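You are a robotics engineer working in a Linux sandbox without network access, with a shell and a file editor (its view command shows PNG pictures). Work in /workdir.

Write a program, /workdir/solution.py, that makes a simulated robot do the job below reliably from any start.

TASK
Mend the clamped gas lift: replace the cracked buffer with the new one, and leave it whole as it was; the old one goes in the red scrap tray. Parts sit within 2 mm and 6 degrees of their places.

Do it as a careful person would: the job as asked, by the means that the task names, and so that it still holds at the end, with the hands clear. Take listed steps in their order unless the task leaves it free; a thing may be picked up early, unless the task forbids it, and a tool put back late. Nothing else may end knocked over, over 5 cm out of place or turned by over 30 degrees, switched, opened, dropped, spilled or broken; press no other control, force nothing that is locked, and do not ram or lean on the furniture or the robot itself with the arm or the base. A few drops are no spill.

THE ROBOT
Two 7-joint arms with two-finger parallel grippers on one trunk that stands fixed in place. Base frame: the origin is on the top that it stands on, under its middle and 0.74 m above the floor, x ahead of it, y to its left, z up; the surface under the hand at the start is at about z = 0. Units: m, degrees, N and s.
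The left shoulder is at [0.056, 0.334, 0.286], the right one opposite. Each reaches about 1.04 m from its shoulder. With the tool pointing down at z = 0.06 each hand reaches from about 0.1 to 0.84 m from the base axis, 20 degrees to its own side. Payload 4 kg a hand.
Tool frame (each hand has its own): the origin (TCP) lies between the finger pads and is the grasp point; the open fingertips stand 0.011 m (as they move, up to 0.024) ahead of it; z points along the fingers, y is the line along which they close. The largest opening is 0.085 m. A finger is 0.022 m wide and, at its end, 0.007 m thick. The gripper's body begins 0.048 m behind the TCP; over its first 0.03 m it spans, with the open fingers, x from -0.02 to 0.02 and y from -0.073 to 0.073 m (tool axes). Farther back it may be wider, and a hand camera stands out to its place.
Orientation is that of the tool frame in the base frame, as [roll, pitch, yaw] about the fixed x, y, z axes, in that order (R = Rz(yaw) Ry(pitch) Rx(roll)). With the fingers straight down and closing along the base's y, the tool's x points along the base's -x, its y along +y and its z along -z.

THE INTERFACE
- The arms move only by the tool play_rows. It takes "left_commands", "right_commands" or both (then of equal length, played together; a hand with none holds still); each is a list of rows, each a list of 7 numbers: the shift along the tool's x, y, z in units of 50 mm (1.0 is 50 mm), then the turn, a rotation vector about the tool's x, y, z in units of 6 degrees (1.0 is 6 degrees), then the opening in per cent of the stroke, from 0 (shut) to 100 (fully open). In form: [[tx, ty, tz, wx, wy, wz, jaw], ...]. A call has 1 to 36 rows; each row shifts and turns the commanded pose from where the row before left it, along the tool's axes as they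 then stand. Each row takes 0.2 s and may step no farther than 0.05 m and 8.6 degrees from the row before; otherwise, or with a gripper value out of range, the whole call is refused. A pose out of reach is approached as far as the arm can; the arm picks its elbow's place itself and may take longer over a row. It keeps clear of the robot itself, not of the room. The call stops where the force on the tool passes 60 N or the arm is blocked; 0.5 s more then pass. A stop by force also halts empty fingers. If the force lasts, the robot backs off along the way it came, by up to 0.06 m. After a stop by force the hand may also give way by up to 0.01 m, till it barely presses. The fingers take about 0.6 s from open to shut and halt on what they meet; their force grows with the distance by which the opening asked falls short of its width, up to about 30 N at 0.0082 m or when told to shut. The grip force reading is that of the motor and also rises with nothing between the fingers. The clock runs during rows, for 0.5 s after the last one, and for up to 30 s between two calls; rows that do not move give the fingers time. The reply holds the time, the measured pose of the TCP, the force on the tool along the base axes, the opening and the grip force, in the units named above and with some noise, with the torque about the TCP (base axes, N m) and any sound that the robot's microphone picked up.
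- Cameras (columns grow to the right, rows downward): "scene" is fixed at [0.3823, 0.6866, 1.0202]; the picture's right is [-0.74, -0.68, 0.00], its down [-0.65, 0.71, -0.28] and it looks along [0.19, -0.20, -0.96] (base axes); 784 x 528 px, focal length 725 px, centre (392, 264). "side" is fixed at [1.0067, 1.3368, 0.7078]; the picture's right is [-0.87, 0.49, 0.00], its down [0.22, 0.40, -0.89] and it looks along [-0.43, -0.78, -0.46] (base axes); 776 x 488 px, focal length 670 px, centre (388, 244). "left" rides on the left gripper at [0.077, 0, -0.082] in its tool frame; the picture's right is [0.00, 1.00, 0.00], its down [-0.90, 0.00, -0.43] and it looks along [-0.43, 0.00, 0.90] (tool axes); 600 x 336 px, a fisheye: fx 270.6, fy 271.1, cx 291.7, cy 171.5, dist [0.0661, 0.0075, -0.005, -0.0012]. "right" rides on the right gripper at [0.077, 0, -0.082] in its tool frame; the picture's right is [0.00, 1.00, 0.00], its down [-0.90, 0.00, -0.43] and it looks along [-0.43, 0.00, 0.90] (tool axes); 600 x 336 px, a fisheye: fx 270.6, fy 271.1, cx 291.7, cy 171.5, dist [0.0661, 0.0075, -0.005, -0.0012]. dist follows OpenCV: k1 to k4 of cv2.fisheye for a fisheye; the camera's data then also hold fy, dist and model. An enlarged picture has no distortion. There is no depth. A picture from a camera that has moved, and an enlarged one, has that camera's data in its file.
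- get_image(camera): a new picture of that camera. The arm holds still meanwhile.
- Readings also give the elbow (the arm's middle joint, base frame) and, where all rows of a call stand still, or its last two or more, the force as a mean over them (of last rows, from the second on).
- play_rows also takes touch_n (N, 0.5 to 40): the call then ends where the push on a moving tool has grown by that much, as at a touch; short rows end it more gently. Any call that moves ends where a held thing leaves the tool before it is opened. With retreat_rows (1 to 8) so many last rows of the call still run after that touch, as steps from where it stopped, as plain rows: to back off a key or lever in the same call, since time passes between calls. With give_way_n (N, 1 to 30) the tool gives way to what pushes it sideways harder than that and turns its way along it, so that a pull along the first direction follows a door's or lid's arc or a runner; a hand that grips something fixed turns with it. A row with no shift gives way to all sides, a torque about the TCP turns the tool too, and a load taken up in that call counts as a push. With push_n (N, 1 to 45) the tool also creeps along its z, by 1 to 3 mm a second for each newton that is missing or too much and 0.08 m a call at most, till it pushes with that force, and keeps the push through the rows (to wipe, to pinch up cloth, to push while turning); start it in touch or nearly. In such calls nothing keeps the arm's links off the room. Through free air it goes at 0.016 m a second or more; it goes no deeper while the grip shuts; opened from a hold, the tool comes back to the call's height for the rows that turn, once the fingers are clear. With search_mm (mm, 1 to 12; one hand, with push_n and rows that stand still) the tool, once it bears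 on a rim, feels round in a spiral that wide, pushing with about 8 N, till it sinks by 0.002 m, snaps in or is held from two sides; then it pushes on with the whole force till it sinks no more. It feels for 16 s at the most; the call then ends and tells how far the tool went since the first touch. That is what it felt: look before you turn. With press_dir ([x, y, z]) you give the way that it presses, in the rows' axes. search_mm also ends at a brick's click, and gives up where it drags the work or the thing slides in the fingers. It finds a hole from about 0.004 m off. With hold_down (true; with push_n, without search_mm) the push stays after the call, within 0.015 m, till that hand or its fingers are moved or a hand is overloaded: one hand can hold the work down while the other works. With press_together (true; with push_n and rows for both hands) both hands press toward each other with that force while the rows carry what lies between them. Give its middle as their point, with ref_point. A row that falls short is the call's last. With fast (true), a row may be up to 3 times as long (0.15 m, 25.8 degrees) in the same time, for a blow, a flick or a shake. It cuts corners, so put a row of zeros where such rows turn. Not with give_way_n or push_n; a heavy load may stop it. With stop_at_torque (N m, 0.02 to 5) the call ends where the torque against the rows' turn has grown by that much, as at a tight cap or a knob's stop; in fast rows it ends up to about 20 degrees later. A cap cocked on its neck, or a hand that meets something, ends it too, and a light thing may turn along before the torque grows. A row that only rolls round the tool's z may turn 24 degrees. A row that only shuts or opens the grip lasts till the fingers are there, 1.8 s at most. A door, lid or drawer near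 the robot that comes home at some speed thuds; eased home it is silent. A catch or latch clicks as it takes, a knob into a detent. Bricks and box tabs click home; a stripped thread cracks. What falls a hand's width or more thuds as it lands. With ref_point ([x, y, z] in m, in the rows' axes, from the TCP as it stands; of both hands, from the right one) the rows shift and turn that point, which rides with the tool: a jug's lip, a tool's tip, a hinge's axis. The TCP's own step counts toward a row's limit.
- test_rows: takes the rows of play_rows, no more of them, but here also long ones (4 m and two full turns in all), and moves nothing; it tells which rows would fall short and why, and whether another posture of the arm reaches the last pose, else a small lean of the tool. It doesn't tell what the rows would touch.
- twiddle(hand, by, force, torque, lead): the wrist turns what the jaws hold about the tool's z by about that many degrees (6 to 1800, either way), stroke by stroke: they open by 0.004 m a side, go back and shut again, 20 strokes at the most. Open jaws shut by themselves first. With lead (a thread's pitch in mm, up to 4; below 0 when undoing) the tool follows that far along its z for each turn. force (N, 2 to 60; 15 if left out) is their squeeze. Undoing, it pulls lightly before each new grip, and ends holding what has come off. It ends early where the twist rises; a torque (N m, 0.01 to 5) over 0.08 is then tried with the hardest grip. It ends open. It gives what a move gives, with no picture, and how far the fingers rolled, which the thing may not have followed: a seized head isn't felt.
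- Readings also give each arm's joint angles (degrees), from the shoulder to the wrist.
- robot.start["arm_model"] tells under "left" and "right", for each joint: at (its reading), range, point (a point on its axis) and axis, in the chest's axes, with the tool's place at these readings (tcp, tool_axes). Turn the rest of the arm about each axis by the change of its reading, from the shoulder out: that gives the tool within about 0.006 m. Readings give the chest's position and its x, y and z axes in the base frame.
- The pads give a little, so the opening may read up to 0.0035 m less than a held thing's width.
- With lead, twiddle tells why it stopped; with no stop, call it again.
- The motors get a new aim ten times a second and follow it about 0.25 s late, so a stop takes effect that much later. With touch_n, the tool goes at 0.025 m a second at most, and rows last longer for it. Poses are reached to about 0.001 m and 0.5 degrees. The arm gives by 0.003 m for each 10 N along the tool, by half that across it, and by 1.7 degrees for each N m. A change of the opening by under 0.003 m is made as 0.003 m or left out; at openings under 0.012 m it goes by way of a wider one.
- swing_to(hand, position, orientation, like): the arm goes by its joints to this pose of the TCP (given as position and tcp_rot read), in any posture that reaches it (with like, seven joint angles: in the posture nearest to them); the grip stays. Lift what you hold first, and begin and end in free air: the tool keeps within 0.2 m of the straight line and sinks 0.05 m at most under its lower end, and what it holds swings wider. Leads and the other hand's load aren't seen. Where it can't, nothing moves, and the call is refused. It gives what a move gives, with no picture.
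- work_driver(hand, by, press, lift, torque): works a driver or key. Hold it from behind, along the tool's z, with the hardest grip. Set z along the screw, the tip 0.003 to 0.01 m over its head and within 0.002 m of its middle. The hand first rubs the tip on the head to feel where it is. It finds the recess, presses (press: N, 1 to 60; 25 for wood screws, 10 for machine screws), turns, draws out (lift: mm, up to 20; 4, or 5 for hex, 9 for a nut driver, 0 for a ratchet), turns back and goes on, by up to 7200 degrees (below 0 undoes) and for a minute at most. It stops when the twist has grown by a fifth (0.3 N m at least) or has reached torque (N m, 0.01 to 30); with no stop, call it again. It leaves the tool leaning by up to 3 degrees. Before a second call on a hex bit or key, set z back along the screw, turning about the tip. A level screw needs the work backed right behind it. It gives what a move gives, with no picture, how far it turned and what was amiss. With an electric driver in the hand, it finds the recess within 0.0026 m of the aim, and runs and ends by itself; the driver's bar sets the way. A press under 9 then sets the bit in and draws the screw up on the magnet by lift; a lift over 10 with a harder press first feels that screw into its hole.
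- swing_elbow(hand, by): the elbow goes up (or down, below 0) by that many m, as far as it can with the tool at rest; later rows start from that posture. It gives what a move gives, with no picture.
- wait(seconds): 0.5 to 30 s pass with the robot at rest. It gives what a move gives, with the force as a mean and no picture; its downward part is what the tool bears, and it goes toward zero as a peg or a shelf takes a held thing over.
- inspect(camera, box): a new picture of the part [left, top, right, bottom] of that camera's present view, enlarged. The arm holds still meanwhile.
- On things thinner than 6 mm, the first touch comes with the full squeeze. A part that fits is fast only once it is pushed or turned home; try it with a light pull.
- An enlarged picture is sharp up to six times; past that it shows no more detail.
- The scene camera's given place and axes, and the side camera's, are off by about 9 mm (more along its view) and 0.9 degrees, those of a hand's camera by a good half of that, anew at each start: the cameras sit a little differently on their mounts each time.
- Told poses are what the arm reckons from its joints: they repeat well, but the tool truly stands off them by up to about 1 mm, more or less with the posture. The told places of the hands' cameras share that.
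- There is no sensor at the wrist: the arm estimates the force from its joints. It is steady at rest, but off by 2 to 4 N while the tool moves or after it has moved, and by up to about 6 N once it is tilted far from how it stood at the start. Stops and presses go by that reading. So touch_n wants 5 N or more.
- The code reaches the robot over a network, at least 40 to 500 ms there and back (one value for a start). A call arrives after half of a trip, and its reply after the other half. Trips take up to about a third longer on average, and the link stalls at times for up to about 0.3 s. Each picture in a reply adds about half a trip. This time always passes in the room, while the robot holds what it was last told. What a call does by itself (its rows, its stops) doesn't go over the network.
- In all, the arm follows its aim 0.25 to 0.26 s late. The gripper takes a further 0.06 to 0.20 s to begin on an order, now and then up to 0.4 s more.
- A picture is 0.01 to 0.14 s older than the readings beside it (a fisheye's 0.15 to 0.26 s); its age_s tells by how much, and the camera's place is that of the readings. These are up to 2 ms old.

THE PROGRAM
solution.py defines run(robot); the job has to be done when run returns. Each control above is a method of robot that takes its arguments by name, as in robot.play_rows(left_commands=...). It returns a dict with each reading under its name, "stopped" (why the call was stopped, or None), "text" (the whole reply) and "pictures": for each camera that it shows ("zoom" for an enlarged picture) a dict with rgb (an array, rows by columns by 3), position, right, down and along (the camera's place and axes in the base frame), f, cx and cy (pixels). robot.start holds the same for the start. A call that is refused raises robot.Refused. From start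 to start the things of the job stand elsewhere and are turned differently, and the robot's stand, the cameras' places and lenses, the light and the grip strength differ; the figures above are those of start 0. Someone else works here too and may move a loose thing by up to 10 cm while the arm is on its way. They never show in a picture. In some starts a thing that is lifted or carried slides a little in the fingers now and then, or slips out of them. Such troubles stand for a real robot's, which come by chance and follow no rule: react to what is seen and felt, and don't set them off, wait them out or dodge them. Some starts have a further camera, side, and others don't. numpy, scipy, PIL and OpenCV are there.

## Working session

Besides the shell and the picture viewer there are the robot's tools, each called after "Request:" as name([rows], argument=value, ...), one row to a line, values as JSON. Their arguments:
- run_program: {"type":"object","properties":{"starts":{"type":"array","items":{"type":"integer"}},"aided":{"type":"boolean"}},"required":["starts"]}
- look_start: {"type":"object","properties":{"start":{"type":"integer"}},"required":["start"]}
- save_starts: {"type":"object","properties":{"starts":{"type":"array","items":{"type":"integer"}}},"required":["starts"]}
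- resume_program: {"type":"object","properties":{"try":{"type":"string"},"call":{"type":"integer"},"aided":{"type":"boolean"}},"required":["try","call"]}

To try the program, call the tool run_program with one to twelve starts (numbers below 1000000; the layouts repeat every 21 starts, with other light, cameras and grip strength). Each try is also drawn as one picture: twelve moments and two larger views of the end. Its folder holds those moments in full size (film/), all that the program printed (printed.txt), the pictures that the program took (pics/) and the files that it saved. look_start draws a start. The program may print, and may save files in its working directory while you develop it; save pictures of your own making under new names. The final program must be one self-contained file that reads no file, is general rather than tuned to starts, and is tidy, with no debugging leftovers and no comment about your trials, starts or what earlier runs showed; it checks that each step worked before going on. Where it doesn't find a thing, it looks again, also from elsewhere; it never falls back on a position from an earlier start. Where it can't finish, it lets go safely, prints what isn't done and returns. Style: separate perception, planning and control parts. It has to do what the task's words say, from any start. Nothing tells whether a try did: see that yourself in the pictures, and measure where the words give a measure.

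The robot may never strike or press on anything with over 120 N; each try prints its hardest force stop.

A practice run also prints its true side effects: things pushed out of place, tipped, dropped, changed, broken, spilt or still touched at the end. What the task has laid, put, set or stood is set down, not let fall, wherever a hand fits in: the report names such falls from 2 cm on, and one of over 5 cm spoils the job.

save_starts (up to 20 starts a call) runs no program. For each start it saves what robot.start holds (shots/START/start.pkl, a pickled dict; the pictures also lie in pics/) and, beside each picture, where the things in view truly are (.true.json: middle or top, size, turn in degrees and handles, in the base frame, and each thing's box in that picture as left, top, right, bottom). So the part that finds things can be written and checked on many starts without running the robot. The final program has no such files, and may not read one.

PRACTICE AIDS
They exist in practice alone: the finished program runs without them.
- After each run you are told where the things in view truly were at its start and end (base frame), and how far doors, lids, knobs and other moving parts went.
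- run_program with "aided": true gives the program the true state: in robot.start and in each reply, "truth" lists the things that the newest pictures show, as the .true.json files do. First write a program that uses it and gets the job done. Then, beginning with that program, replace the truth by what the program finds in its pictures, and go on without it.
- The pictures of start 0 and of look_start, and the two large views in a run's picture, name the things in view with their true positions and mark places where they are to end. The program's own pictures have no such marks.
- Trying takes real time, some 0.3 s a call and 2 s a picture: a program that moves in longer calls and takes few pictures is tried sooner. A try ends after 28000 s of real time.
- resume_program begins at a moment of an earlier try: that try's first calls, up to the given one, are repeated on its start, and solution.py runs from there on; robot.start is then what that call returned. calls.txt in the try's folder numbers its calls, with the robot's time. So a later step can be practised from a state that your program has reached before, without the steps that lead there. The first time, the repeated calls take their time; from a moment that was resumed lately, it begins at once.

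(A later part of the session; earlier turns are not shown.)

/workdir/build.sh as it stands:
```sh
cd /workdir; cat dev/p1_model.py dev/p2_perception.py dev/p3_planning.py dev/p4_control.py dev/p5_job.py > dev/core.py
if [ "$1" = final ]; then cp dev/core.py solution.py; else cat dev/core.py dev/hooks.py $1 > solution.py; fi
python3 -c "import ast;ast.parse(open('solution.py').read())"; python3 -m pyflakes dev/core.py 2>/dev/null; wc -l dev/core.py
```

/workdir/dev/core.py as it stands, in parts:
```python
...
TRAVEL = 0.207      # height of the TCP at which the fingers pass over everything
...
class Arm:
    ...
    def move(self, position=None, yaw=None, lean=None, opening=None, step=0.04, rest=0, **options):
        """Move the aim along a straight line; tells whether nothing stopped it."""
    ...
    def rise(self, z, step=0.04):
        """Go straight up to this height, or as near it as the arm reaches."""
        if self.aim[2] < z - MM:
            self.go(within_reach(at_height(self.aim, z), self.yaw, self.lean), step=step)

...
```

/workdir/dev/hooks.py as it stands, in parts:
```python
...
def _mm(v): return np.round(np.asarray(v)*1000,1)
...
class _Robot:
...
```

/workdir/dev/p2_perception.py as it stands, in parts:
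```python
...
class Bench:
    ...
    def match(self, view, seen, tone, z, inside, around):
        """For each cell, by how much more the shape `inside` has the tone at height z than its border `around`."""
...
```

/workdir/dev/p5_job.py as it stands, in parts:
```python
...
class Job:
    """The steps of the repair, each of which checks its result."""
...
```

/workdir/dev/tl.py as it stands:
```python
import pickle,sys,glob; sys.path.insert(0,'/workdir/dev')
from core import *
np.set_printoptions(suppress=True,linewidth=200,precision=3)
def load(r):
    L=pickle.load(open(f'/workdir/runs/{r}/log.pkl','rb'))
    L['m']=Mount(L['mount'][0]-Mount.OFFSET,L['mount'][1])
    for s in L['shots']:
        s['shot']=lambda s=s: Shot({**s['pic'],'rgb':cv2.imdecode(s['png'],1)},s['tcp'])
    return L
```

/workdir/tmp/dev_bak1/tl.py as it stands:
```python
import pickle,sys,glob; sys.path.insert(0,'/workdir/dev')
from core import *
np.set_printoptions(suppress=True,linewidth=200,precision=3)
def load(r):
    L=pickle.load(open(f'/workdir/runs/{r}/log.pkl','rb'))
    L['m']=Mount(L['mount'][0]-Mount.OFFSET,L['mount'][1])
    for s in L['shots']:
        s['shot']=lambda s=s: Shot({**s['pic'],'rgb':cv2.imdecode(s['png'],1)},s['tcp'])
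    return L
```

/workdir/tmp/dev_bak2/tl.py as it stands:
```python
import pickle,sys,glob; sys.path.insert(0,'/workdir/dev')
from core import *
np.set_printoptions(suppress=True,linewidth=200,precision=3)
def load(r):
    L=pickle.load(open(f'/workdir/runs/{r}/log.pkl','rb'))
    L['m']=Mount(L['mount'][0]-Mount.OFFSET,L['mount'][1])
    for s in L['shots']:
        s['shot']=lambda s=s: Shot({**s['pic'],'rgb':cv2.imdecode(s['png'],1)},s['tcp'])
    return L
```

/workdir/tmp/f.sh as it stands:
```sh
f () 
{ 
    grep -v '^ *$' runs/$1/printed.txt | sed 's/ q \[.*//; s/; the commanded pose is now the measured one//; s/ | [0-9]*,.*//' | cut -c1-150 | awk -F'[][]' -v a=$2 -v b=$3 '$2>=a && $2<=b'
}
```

```bash
cd /workdir; . tmp/f.sh; f 049_start15 165 182; echo; f 049_start17 180 215; echo; f 049_start5 180 220; cat dev/t7.py
```

```text
[167]   seat new buffer True [0.3 0. ] 0.55
[170]   seen lower race with the ball cage [423.5 295.7 116.4] -> [423.1 296.5 116.4] [0.33, 0.71] [0.39, -1.18, -0.38]
[173]   seen lower race with the ball cage [423.1 296.5 116.4] -> [423.  296.6 116.4] [0.31, 0.71] [0.39, -1.18, -0.39] | yaw -28 lean 0 room 12
[176] grip lower race with the ball cage w 24.8 ask 20.8 g 18.5 z 139.2 settle 
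[179]    ! play_rows heard: thud stopped in row 7 (left hand): the held thing left the tool p [613.5 436.6 206.7] F [0.3, -0.9, -0.5] w 0.02
[179] SETBACK in move : it left the fingers p [613.5 436.6 206.7] aim [613.5 436.6 206.7] w 0.02
[179] RECOVER lower race with the ball cage

[180]   seated dz [0.4 0.2 0.4] F [-0.9, -1.4, 1.3]
[184]   seat new buffer True [0.3 0.1] 0.53
[187]   seen lower race with the ball cage [425.7 295.4 115.2] -> [425.7 295.5 115.2] [0.32, 0.7] [0.4, -1.1, -0.27]
[190]   seen lower race with the ball cage [425.7 295.5 115.2] -> [426.2 295.5 115.2] [0.31, 0.7] [0.41, -1.16, -0.29] | yaw -28 lean 0 room 12
[193] grip lower race with the ball cage w 24.5 ask 20.8 g 17.5 z 138.3 settle 
[194]    ! play_rows stopped in row 4 (left hand): the held thing left the tool p [425.8 295.5 158.3] F [-0.1, 0.3, -2.0] w 0.0205
[194] SETBACK in move : it left the fingers p [425.8 295.5 158.3] aim [425.8 295.5 158.3] w 0.0205
[194] RECOVER lower race with the ball cage
[199]   seen lower race with the ball cage [425.8 295.5   0.3] -> None [0.16, 0.17, 0.17] [0.13, -0.11, -1.68]
[200]   seen lower race with the ball cage [426.1 296.1 115.2] -> [426.1 296.4 115.2] [0.33, 0.6] [0.4, -1.13, -0.44] | yaw -28 lean 0 room 12
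[203]   seen lower race with the ball cage [426.1 296.4 115.2] -> [426.  296.2 115.2] [0.32, 0.6] [0.41, -1.13, -0.26] | yaw -28 lean 0 room 12
[206] grip lower race with the ball cage w 24.1 ask 20.8 g 16.9 z 138.1 settle 
[210]   grasp [ 0.4 -0.  23. ] -> [-0.1 -0.  22.8] lean 0.0->0.0 score 0.54 w 24.1
[214]   ledge True -3.3 F [-0.5, 0.6, -1.5] settle [-0.3 -0.1  0.1]/2
[215]   seated dz [-0.   0.2  0.1] F [-1.1, -0.5, 2.7]

[183]   seat lower race with the ball cage True [-0.1 -0.3] 0.55
[186]   seen upper race [566.4 534.   14.9] -> [565.2 533.5  14.9] [0.38, 0.58] [0.13, -0.18, -0.14]
[189]   seen upper race [565.2 533.5  14.9] -> [566.5 534.5  14.9] [0.25, 0.44, 0.48] [0.15, -0.24, -0.23] | yaw -1 lean 0 room 12
[192] grip upper race w 24.8 ask 20.8 g 18.5 z 36.9 settle 
[196]   grasp [ 0. -0. 22.] -> [-0.3  0.  22. ] lean 0.0->-4.7 score 0.55 w 24.8
[196] SETBACK in put_on : the upper race has turned in the fingers p [708.5 507.9 206.7] aim [708.2 508.1 207. ] w 0.0248
[196] RECOVER upper race
[199]   seen cap [565.2 533.5   0.1] -> [566.9 535.1   0.1] [0.69] [1.01, -0.23, -1.07]
[204]   set [566.9 535.1  14.9] yaw -1 lean -5 room 12
[208]   seen upper race [566.9 535.1  14.9] -> [565.2 534.1  14.9] [0.37, 0.56] [0.13, -0.17, -0.09]
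[211]   seen upper race [565.2 534.1  14.9] -> [566.1 535.   14.9] [0.25, 0.4, 0.42] [0.15, -0.23, -0.28] | yaw -1 lean 0 room 12
[214] grip upper race w 24.4 ask 20.8 g 17.6 z 36.8 settle 
[218]   grasp [-0.4 -0.  21.8] -> [-0.7  0.  22.2] lean 0.0->-7.3 score 0.51 w 24.4
[218] SETBACK in put_on : the upper race has turned in the fingers p [708.1 508.2 206.4] aim [707.8 508.2 207. ] w 0.0244
[218] RECOVER upper race
from tl import *
ims=[]
for a in sys.argv[1:]:
    r,ns=a.split(':'); ns=[int(n) for n in ns.split(',')]
    L=load(r)
    for s in L['shots']:
        if s['n'] in ns:
            im=s['shot']().picture['rgb']; im=cv2.resize(im,(400,400),interpolation=cv2.INTER_AREA)[...,::-1].copy(); cv2.putText(im,'%s %d w%.1f'%(r,s['n'],s['w']*1000),(3,14),0,0.5,(255,255,255)); ims.append(im)
            print(r,s['n'],s['why'][-2:],'tcp',(s['tcp']*1e3).round(1),[(t['name'][:8],(np.array(t['centre'])*1e3).round(1).tolist(),t.get('yaw'),t.get('tilt')) for t in s['truth'] or [] if ('race' in t['name'] or 'cage' in t['name']) and t['centre'][2]>0.1])
while len(ims)%4: ims.append(ims[0]*0)
cv2.imwrite('/workdir/tmp/a.png',np.vstack([np.hstack(ims[i:i+4]) for i in range(0,len(ims),4)]))
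```

```bash
cd /workdir/dev; python3 t7.py 049_start5:186,189,196,211,218 049_start6:125 049_start17:200,210; cd ..; cat > tmp/sl.py <<'E'
import re,glob,sys
import numpy as np
for d in sorted(glob.glob('/workdir/runs/0[2-9]?_*')):
    name=None
    for l in open(d+'/printed.txt'):
        m=re.match(r'\[(\d+)\] grip (.*?) w ',l)
        if m: name=m[2]
        g=re.search(r'grasp \[(.*?)\] -> \[(.*?)\] lean ([-\d.]+)->([-\d.]+)',l)
        if g:
            a=np.array(g[1].split(),float); b=np.array(g[2].split(),float)
            if np.abs(a-b).max()>2 or abs(float(g[3])-float(g[4]))>4: print(d.split('/')[-1],name,l.strip())
E
python3 tmp/sl.py
```

```text
049_start5 186 ['recognise', 'close_look'] tcp [580.4 540.  207.5] [('bearing ', [708.0, 508.0, 133.0], -132.0, 0), ('ball cag', [708.0, 508.0, 137.0], -132.0, 0)]
049_start5 189 ['recognise', 'close_look'] tcp [564.5 533.5  70.1] [('bearing ', [708.0, 508.0, 133.0], -132.0, 0), ('ball cag', [708.0, 508.0, 137.0], -132.0, 0)]
049_start5 196 ['check_grasp', 'close_look'] tcp [708.5 507.9 206.7] [('bearing ', [708.0, 508.0, 133.0], -132.0, 0), ('ball cag', [708.0, 508.0, 137.0], -132.0, 0), ('bearing ', [708.0, 508.0, 186.0], -133.0, 6)]
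049_start5 211 ['recognise', 'close_look'] tcp [564.6 533.3  69.4] [('bearing ', [708.0, 508.0, 133.0], -132.0, 0), ('ball cag', [708.0, 508.0, 137.0], -132.0, 0)]
049_start5 218 ['check_grasp', 'close_look'] tcp [708.1 508.2 206.4] [('bearing ', [708.0, 508.0, 133.0], -132.0, 0), ('ball cag', [708.0, 508.0, 137.0], -132.0, 0), ('bearing ', [708.0, 508.0, 186.0], -129.0, 8)]
049_start6 125 ['recognise', 'close_look'] tcp [644.9 655.4  69. ] [('bearing ', [514.0, 482.0, 117.0], -132.0, 0), ('ball cag', [513.0, 481.0, 121.0], -132.0, 0)]
049_start17 200 ['recognise', 'close_look'] tcp [441.1 294.  206.2] [('bearing ', [426.0, 296.0, 117.0], -149.0, 0), ('ball cag', [426.0, 297.0, 121.0], -154.0, 0)]
049_start17 210 ['check_grasp', 'close_look'] tcp [709.2 507.3 207.5] [('bearing ', [709.0, 507.0, 186.0], -128.0, 1), ('ball cag', [709.0, 508.0, 190.0], -134.0, 1)]
020_start0 new buffer [211]   grasp [ 1.6  0.3 27.1] -> [ 5.1  0.2 21.8] lean 0.3->2.1 score 0.49 w 22.8
021_start0 None [157]   grasp [-0.2  0.4 25.6] -> [ 4.7  0.3 19.9] lean -0.3->8.4 score 0.40 w 22.0
025_start6 new buffer [152]   grasp [-0.4 -0.  28. ] -> [-1.2 -0.  30.1] lean 0.0->-0.7 score 0.63 w 19.4
030_start1 sleeve [64]   grasp [ 27.    0.  102.7] -> [ 27.7   0.  104.8] lean 15.0->15.3 score 0.53 w 48.5
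030_start4 ball cage [190]   grasp [-0.1 -0.  22.9] -> [-1.6  0.  25.2] lean 0.0->-0.8 score 0.70 w 21.6
030_start9 sleeve [241]   grasp [ 27.1   0.  103. ] -> [ 23.6   0.  105.2] lean 15.0->14.3 score 0.49 w 49.7
031_start14 cap [288]   grasp [-0.3 -0.  28.2] -> [-1.9 -0.  30.4] lean 0.0->0.0 score 0.52 w 17.6
048_start18 lower race with the ball cage [157]   grasp [ 0.4 -0.  22.5] -> [-1.8 -0.  24.6] lean 0.0->-1.9 score 0.59 w 24.8
048_start6 lower race with the ball cage [164]   grasp [ 0.3 -0.  21.7] -> [-1.3 -0.  24.4] lean 0.0->-1.9 score 0.59 w 24.7
049_start5 upper race [196]   grasp [ 0. -0. 22.] -> [-0.3  0.  22. ] lean 0.0->-4.7 score 0.55 w 24.8
049_start5 upper race [218]   grasp [-0.4 -0.  21.8] -> [-0.7  0.  22.2] lean 0.0->-7.3 score 0.51 w 24.4
049_start5 upper race [240]   grasp [-0.8 -0.  21.2] -> [-1.1  0.  22.1] lean 0.0->-4.4 score 0.59 w 24.4
049_start5 upper race [262]   grasp [-0.3 -0.  21.8] -> [ 0.1  0.  22.8] lean 0.0->-8.3 score 0.53 w 23.2
049_start5 upper race [284]   grasp [-0.   0.  21.7] -> [-0.3  0.  22.7] lean 0.0->-6.5 score 0.51 w 23.2
049_start5 upper race [306]   grasp [ 0.2  0.  21.6] -> [-0.5  0.  22.7] lean 0.0->-5.2 score 0.45 w 23.2
```

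View /workdir/tmp/a.png

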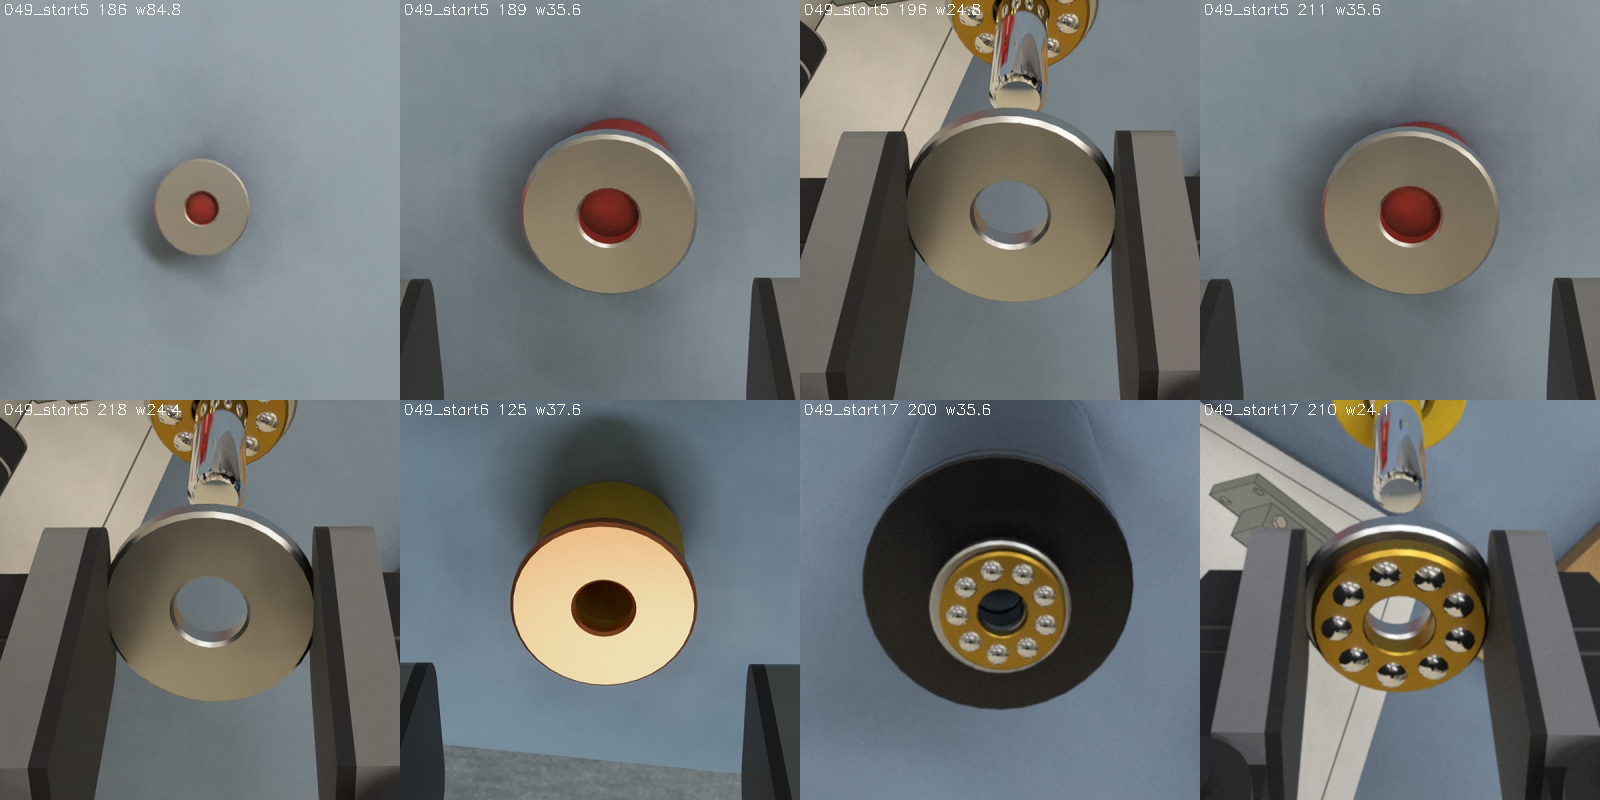

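```bash
cd /workdir; cat > dev/x1.py <<'E'

def run(robot):
    robot=_Robot(robot)
    job=Job(robot); arm=job.arm
    arm.opening=0.0208
    def tr(tag):
        r=robot.get_image(camera='left'); T=[t for t in r['truth'] if ('race' in t['name'] or 'cage' in t['name']) and t['centre'][2]>0.1]
        print(tag,'t',r['clock'],'p',_mm(arm.position),'w',arm.width,'g',arm.reply['left_grasp_force'],[(t['name'][:4],_mm(np.array(t['centre'])-arm.position).tolist(),t.get('yaw'),t.get('tilt')) for t in T])
    tr('start')
    arm.rise(arm.aim[2]+0.02,step=0.006); tr('up')
    arm.rise(TRAVEL); tr('top')
    a=arm.aim.copy(); b=np.array([0.708,0.508,TRAVEL]); y0=arm.yaw
    for k in range(1,10):
        arm.move(a+(b-a)*k/9,yaw=y0+(-7-y0)*k/9); tr('way')
    print(' '*2500)
E
sh build.sh dev/x1.py; sed -n '170,181p' runs/049_start15/calls.txt | cut -c1-200
```

```text
1460 dev/core.py
170 333.7 s inspect
171 335.9 s play_rows
172 337.4 s play_rows
173 337.8 s inspect
174 339.1 s play_rows
175 341.6 s play_rows
176 343.8 s play_rows
177 345.4 s play_rows
178 346.6 s play_rows
179 348.8 s play_rows
180 350.4 s play_rows
181 351.8 s play_rows
```

Request:
resume_program(try="049_start15", call=176, aided=true)

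```text
start 15: the program crashed; ended at 345 s after 2 calls; force stops 0; side effects: gl race0 is still touched; picture: runs/050_start15/film.png
truly, at the start (base frame, m): new buffer middle [0.494, 0.481, 0.008], turned -172.0 degrees; outer sleeve middle [0.708, 0.508, 0.094], turned -135.0 degrees; copper washer middle [0.708, 0.508, 0.153], turned -135.0 degrees; retaining cap middle [0.708, 0.508, 0.163], turned -135.0 degrees; scrap tray top [0.581, 0.409, 0.004], turned -68.0 degrees
truly, at the end (base frame, m): new buffer middle [0.708, 0.508, 0.123], turned -166.0 degrees; bearing race middle [0.423, 0.297, 0.117], turned -156.0 degrees; ball cage middle [0.423, 0.297, 0.121], turned -156.0 degrees; bearing race middle [0.566, 0.534, 0.016], turned -128.0 degrees; outer sleeve middle [0.424, 0.296, 0.058], turned -156.0 degrees; copper washer middle [0.582, 0.409, 0.02], turned 86.0 degrees; retaining cap middle [0.567, 0.535, 0.007], turned 141.0 degrees; cracked buffer middle [0.582, 0.408, 0.012], turned 83.0 degrees; scrap tray top [0.581, 0.409, 0.004], turned -68.0 degrees; red scrap tray middle [0.581, 0.409, 0.013], turned -68.0 degrees; leaflet middle [0.73, 0.265, 0.133], turned -137.0 degrees
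Traceback (most recent call last):
  File "solution.py", line 1544, in run
    tr('start')
    ~~^^^^^^^^^
  File "solution.py", line 1543, in tr
    print(tag,'t',r['clock'],'p',_mm(arm.position),'w',arm.width,'g',arm.reply['left_grasp_force'],[(t['name'][:4],_mm(np.array(t['centre'])-arm.position).tolist(),t.get('yaw'),t.get('tilt')) for t in T])
                  ~^^^^^^^^^
KeyError: 'clock'
```

```bash
cd /workdir; grep -v '^ *$' $(ls -d runs/* | tail -1)/printed.txt | cut -c1-260
```

```text
Traceback (most recent call last):
  File "solution.py", line 1544, in run
    tr('start')
    ~~^^^^^^^^^
  File "solution.py", line 1543, in tr
    print(tag,'t',r['clock'],'p',_mm(arm.position),'w',arm.width,'g',arm.reply['left_grasp_force'],[(t['name'][:4],_mm(np.array(t['centre'])-arm.position).tolist(),t.get('yaw'),t.get('tilt')) for t in T])
                  ~^^^^^^^^^
KeyError: 'clock'
```

```bash
cd /workdir; ls; ls dev; wc -l dev/p*.py; cat build.sh; cat dev/x1.py
```

```text
build.sh
dev
exp.py
geo.py
kin.py
last.sh
lib0.py
lib1.py
maps.py
mnt.py
mont.py
ov.sh
pics
runs
shots
show.sh
solution.py
start0
tmp
core.py
hooks.py
p1_model.py
p2_perception.py
p3_planning.py
p4_control.py
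p5_job.py
t1.py
t2.py
t3.py
t4.py
t5.py
t6.py
t7.py
t8.py
tl.py
vis.py
x1.py
xa.py
  265 dev/p1_model.py
  318 dev/p2_perception.py
  121 dev/p3_planning.py
  197 dev/p4_control.py
  559 dev/p5_job.py
 1460 total
cd /workdir; cat dev/p1_model.py dev/p2_perception.py dev/p3_planning.py dev/p4_control.py dev/p5_job.py > dev/core.py
if [ "$1" = final ]; then cp dev/core.py solution.py; else cat dev/core.py dev/hooks.py $1 > solution.py; fi
python3 -c "import ast;ast.parse(open('solution.py').read())"; python3 -m pyflakes dev/core.py 2>/dev/null; wc -l dev/core.py

def run(robot):
    robot=_Robot(robot)
    job=Job(robot); arm=job.arm
    arm.opening=0.0208
    def tr(tag):
        r=robot.get_image(camera='left'); T=[t for t in r['truth'] if ('race' in t['name'] or 'cage' in t['name']) and t['centre'][2]>0.1]
        print(tag,'t',r['clock'],'p',_mm(arm.position),'w',arm.width,'g',arm.reply['left_grasp_force'],[(t['name'][:4],_mm(np.array(t['centre'])-arm.position).tolist(),t.get('yaw'),t.get('tilt')) for t in T])
    tr('start')
    arm.rise(arm.aim[2]+0.02,step=0.006); tr('up')
    arm.rise(TRAVEL); tr('top')
    a=arm.aim.copy(); b=np.array([0.708,0.508,TRAVEL]); y0=arm.yaw
    for k in range(1,10):
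        arm.move(a+(b-a)*k/9,yaw=y0+(-7-y0)*k/9); tr('way')
    print(' '*2500)
```

```bash
cd /workdir; cat dev/p1_model.py
```

```text
"""Mend the clamped gas lift with the left arm.

The lift is taken apart from the top and each part is stood on a free place of
the bench. The cracked buffer goes into the scrap tray, the new one onto the
rod, the other parts follow in reverse order, and the cap is pressed home.
All places are found in pictures. Lengths are in m and angles in degrees.
"""
from contextlib import suppress
from dataclasses import dataclass

import cv2
import numpy as np
from scipy.optimize import least_squares
from scipy.spatial.transform import Rotation

MM = 0.001
UP = np.array([0.0, 0.0, 1.0])


class Failure(Exception):
    """A step can't be finished."""


class Setback(Failure):
    """A step went wrong in a way that a new attempt may mend."""


class Missing(Failure):
    """A part is nowhere to be seen."""


# =============================================================================
# Model: the shapes of the hand and of the parts
# =============================================================================

SHOULDER = np.array([0.056, 0.334, 0.286])
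UPPER_ARM, FOREARM, WRIST_TO_TCP = 0.421, 0.314, 0.31
FULL_OPENING = 0.085
SHUT_FINGERTIP = 0.0232


def facing(yaw, lean=0.0):
    """Tool axes with the fingers down, their tips leaning towards `yaw`, the camera behind."""
    turn = Rotation.from_euler("yz", [-lean, yaw], degrees=True)
    return turn.as_matrix() @ np.diag([-1.0, 1.0, -1.0])


def fingertip(opening):
    """How far the fingertips stand ahead of the TCP at this opening."""
    return np.sqrt(0.0575 ** 2 - (opening / 2 - 0.0055) ** 2) - 0.033


def hand_boxes(opening):
    """The hand as boxes in the tool frame: x from, x to, |y| from, |y| to, foremost z."""
    half = opening / 2
    return np.array([
        [-0.011, 0.011, half, half + 0.010, fingertip(opening)],  # fingertips
        [-0.012, 0.012, 0.0, half + 0.017, 0.002],                # pads
        [-0.020, 0.020, 0.0, half + 0.036, -0.016],               # knuckles
        [-0.020, 0.020, 0.0, 0.073, -0.045],                      # body
        [-0.080, 0.040, 0.0, 0.045, -0.050],                      # palm and cable box
        [0.040, 0.105, 0.0, 0.035, -0.060],                       # camera
    ])


def flat_distance(a, b):
    """Distance seen from above."""
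    return np.linalg.norm(np.asarray(a)[..., :2] - np.asarray(b)[:2], axis=-1)


def at_height(point, z):
    return np.array([point[0], point[1], z])


def circle(centre, radius, z, count=24):
    angle = np.linspace(0, 2 * np.pi, count, endpoint=False)
    return at_height(centre, z) + radius * np.column_stack([np.cos(angle), np.sin(angle), 0 * angle])


class Solid:
    """A body of revolution about z, from anticlockwise (radius, height) outlines in mm."""

    GRAIN = 0.1 * MM

    def __init__(self, *outlines):
        self.outlines = [np.array(outline, float) * MM for outline in outlines]
        self.radius, self.height = np.vstack(self.outlines).max(axis=0)
        section = np.zeros((int(self.height / self.GRAIN) + 5, int(self.radius / self.GRAIN) + 5), np.uint8)
        for outline in self.outlines:
            cv2.fillPoly(section, [np.round(outline / self.GRAIN + [0, 2]).astype(np.int32)], 1)
        self.section = cv2.erode(section, np.ones((3, 3), np.uint8)).astype(bool)

    def top_face(self, origin):
        """Points that show the colour of its top."""
        return circle(origin, 0.9 * self.outlines[-1][:, 0].max(), origin[2] + 0.95 * self.height)

    def edges(self, eye, spacing):
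        """Points on the creases and contours that show from `eye`, and their tangents."""
        pieces = []
        for outline in self.outlines:
            sides = np.roll(outline, -1, axis=0) - outline
            normals = sides[:, ::-1] * [1, -1] / np.linalg.norm(sides, axis=1)[:, None]
            for i, (radius, z) in enumerate(outline):
                if radius == 0:
                    continue
                points = circle((0, 0), radius, z, max(16, int(2 * np.pi * radius / spacing)))
                outward = points * [1, 1, 0] / radius
                sight = np.column_stack([outward @ eye - radius, np.full(len(points), eye[2] - z)])
                before, after = sight @ normals[i - 1] > 0, sight @ normals[i] > 0
                crease = normals[i - 1] @ normals[i] < 0.8
                shows = before | after if crease else before != after
                pieces.append((points[shows], np.cross(UP, outward[shows])))
                if sides[i, 0] == 0 and sides[i, 1] > 4 * MM and np.hypot(*eye[:2]) > 1.2 * radius:
                    pieces += self._flanks(radius, z, z + sides[i, 1], eye, spacing)
        points, tangents = (np.vstack(column) for column in zip(*pieces))
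        shows = ~self._hides(points, eye)
        return points[shows], tangents[shows]

    @staticmethod
    def _flanks(radius, bottom, top, eye, spacing):
        heights = np.arange(bottom, top, spacing)[:, None]
        spread = np.arccos(radius / np.hypot(*eye[:2]))
        angles = np.arctan2(eye[1], eye[0]) + np.array([-spread, spread])
        return [([radius * np.cos(a), radius * np.sin(a), 0] + heights * UP, np.tile(UP, (len(heights), 1)))
                for a in angles]

    def _hides(self, points, eye):
        sight = (eye - points) / np.linalg.norm(eye - points, axis=1)[:, None]
        path = points[:, None] + sight[:, None] * np.geomspace(0.3 * MM, 0.12, 60)[:, None]
        rows = np.clip(path[..., 2] / self.GRAIN + 2.5, 0, self.section.shape[0] - 1)
        columns = np.minimum(np.hypot(path[..., 0], path[..., 1]) / self.GRAIN + 0.5, self.section.shape[1] - 1)
        return self.section[rows.astype(int), columns.astype(int)].any(axis=1)


def ring(inner, outer, bottom, top, bevel, inner_bevel):
    """Outline of a ring with bevelled edges."""
    return [(inner + inner_bevel, bottom), (outer - bevel, bottom), (outer, bottom + bevel),
            (outer, top - bevel), (outer - bevel, top), (inner + inner_bevel, top),
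            (inner, top - inner_bevel), (inner, bottom + inner_bevel)]


CAP = Solid([(0, 0), (8.5, 0), (9, 0.5), (9, 10.4), (8.75, 10.8), (9, 10.8), (9, 12.5), (8.6, 13.3), (7.7, 13.9),
             (5.5, 14.8), (0, 14.8)])
WASHER = Solid(ring(4.4, 14, 0, 2.5, 0.4, 0.4))
SLEEVE = Solid([(15, 0), (24.3, 0), (25, 0.7), (25, 108.8), (9, 108.8), (9, 114.2), (8.3, 114.9),
                (5.1, 114.9), (4.4, 114.2), (4.4, 105), (15, 105)])
RACE = Solid(ring(4.35, 12.55, 0, 3.1, 0.5, 0.4))
CAGE = Solid(ring(4.4, 11.05, 1.0, 4.2, 0.5, 0.3))
LADEN_RACE = Solid(ring(4.35, 12.55, 0, 3.1, 0.5, 0.4), ring(4.4, 11.05, 4.1, 7.3, 0.5, 0.3))
BUFFER = Solid(ring(5.5, 12.05, 0, 15.3, 0.6, 0.9))

# Heights above the bench on the clamped lift.
ROD_TOP = 0.163
CAP_TOP = 0.1701
CAP_TRAVEL = 0.0015  # a cap that isn't pressed home stands this much higher

TRAY_SIZE = (0.12, 0.09)
TRAY_RIM = 0.025
TRAY_FLOOR = 0.004
TRAY_TONE = (1.05, -0.15, -0.8)


@dataclass(eq=False)
class Part:
    """A part of the lift: what it is like, how it is held and where it is."""

    name: str
    solid: Solid
    tone: tuple                   # its colour against the bench's, see `tones`
    seat: float                   # height of its underside on the lift
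    pinch: float                  # height of the fingertips over its underside
    ledges: tuple = (ROD_TOP,)    # heights at which its underside can catch on the way down
    lean: float = 0.0             # lean of the hand that takes it
    soft: bool = False            # it squashes in the grip
    stand: "Part" = None          # a narrower part to rest it on, so that the fingers reach well round it
    on_rod: bool = True
    place: np.ndarray = None      # where it last stood when off the rod

    @property
    def width(self):
        return 2 * self.solid.radius

    @property
    def thin(self):
        return self.solid.height < 0.008

    @property
    def levels(self):
        """The heights above the bench at which it may stand."""
        return [0.0] if self.stand is None else [0.0, self.stand.solid.height]

    @property
    def opening(self):
        """Opening with which the fingers come down round it."""
        return self.width + (0.020 if self.solid is SLEEVE else 0.010)

    @property
    def squeeze(self):
        """Opening with which it is held. A hard grip would squirt a thin part out."""
        return 0.83 * self.width if self.thin else 0.0


def lift_parts():
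    """The parts of the lift from the top down, the new buffer, and two parts that are handled as one.

    The ball cage tends to cling to the lower race, so it is left lying on it.
    """
    steel, brass = (0.2, -0.28, 0.0), (0.38, -1.05, -0.35)
    cap = Part("cap", CAP, (1.1, -0.26, -0.95), 0.1553, 0.004)
    sleeve = Part("sleeve", SLEEVE, (0.17, -0.2, -1.25), 0.0367, 0.083, (ROD_TOP, 0.142, 0.115, 0.058), lean=15.0)
    new_buffer = Part("new buffer", BUFFER, (0.3, -1.33, 0.05), 0.115, 0.004, (ROD_TOP, 0.1307),
                      soft=True, on_rod=False)
    return [
        cap,
        Part("copper washer", WASHER, (0.7, -0.75, -0.5), 0.1517, -0.0025, stand=new_buffer),
        sleeve,
        Part("upper race", RACE, steel, 0.1389, -0.002, stand=cap),
        Part("ball cage", CAGE, brass, 0.1338, 0.0006),
        Part("lower race", RACE, steel, 0.1307, -0.0015),
        Part("cracked buffer", BUFFER, (0.38, -0.33, -0.75), 0.115, 0.004),
        new_buffer,
        Part("lower race with the ball cage", LADEN_RACE, brass, 0.1307, -0.0015, stand=sleeve),
    ]


def outer_shape(parts):
    """The given parts as one solid, each on its seat."""
    return Solid(*[(outline + [0, part.seat]) / MM for part in parts for outline in part.solid.outlines])


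@dataclass
class Tray:
    """Where the scrap tray stands."""

    middle: np.ndarray
    turn: float

    def outside(self, points):
        """How far points lie outside its rim, seen from above; negative within it."""
        cosine, sine = np.cos(np.radians(self.turn)), np.sin(np.radians(self.turn))
        local = (points[..., :2] - self.middle[:2]) @ np.array([[cosine, -sine], [sine, cosine]])
        return (np.abs(local) - np.array(TRAY_SIZE) / 2).max(axis=-1)


@dataclass
class Grasp:
    """How a part lies in the fingers."""

    origin: np.ndarray  # the middle of its underside, in the tool frame
    lean: float         # lean of the hand at which it stands upright

    def tcp_for(self, place, yaw):
        """Where the TCP is when the part stands upright at `place`."""
        return place - facing(yaw, self.lean) @ self.origin


def planned_grasp(part, pinch, lean):
    """The grasp on a part's axis with the lowest corner of the fingertips `pinch` over its underside."""
    axes = facing(0, lean)
    slope = np.tan(np.radians(lean))
    corner = np.array([0.011, 0.0, fingertip(part.width)])
    ahead = min(max(0.011 - 0.02 * slope, 0.003), 0.25 * part.solid.height / max(slope, 1e-3))
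    return Grasp(corner + axes.T @ [ahead, 0.0, -pinch], lean)
```

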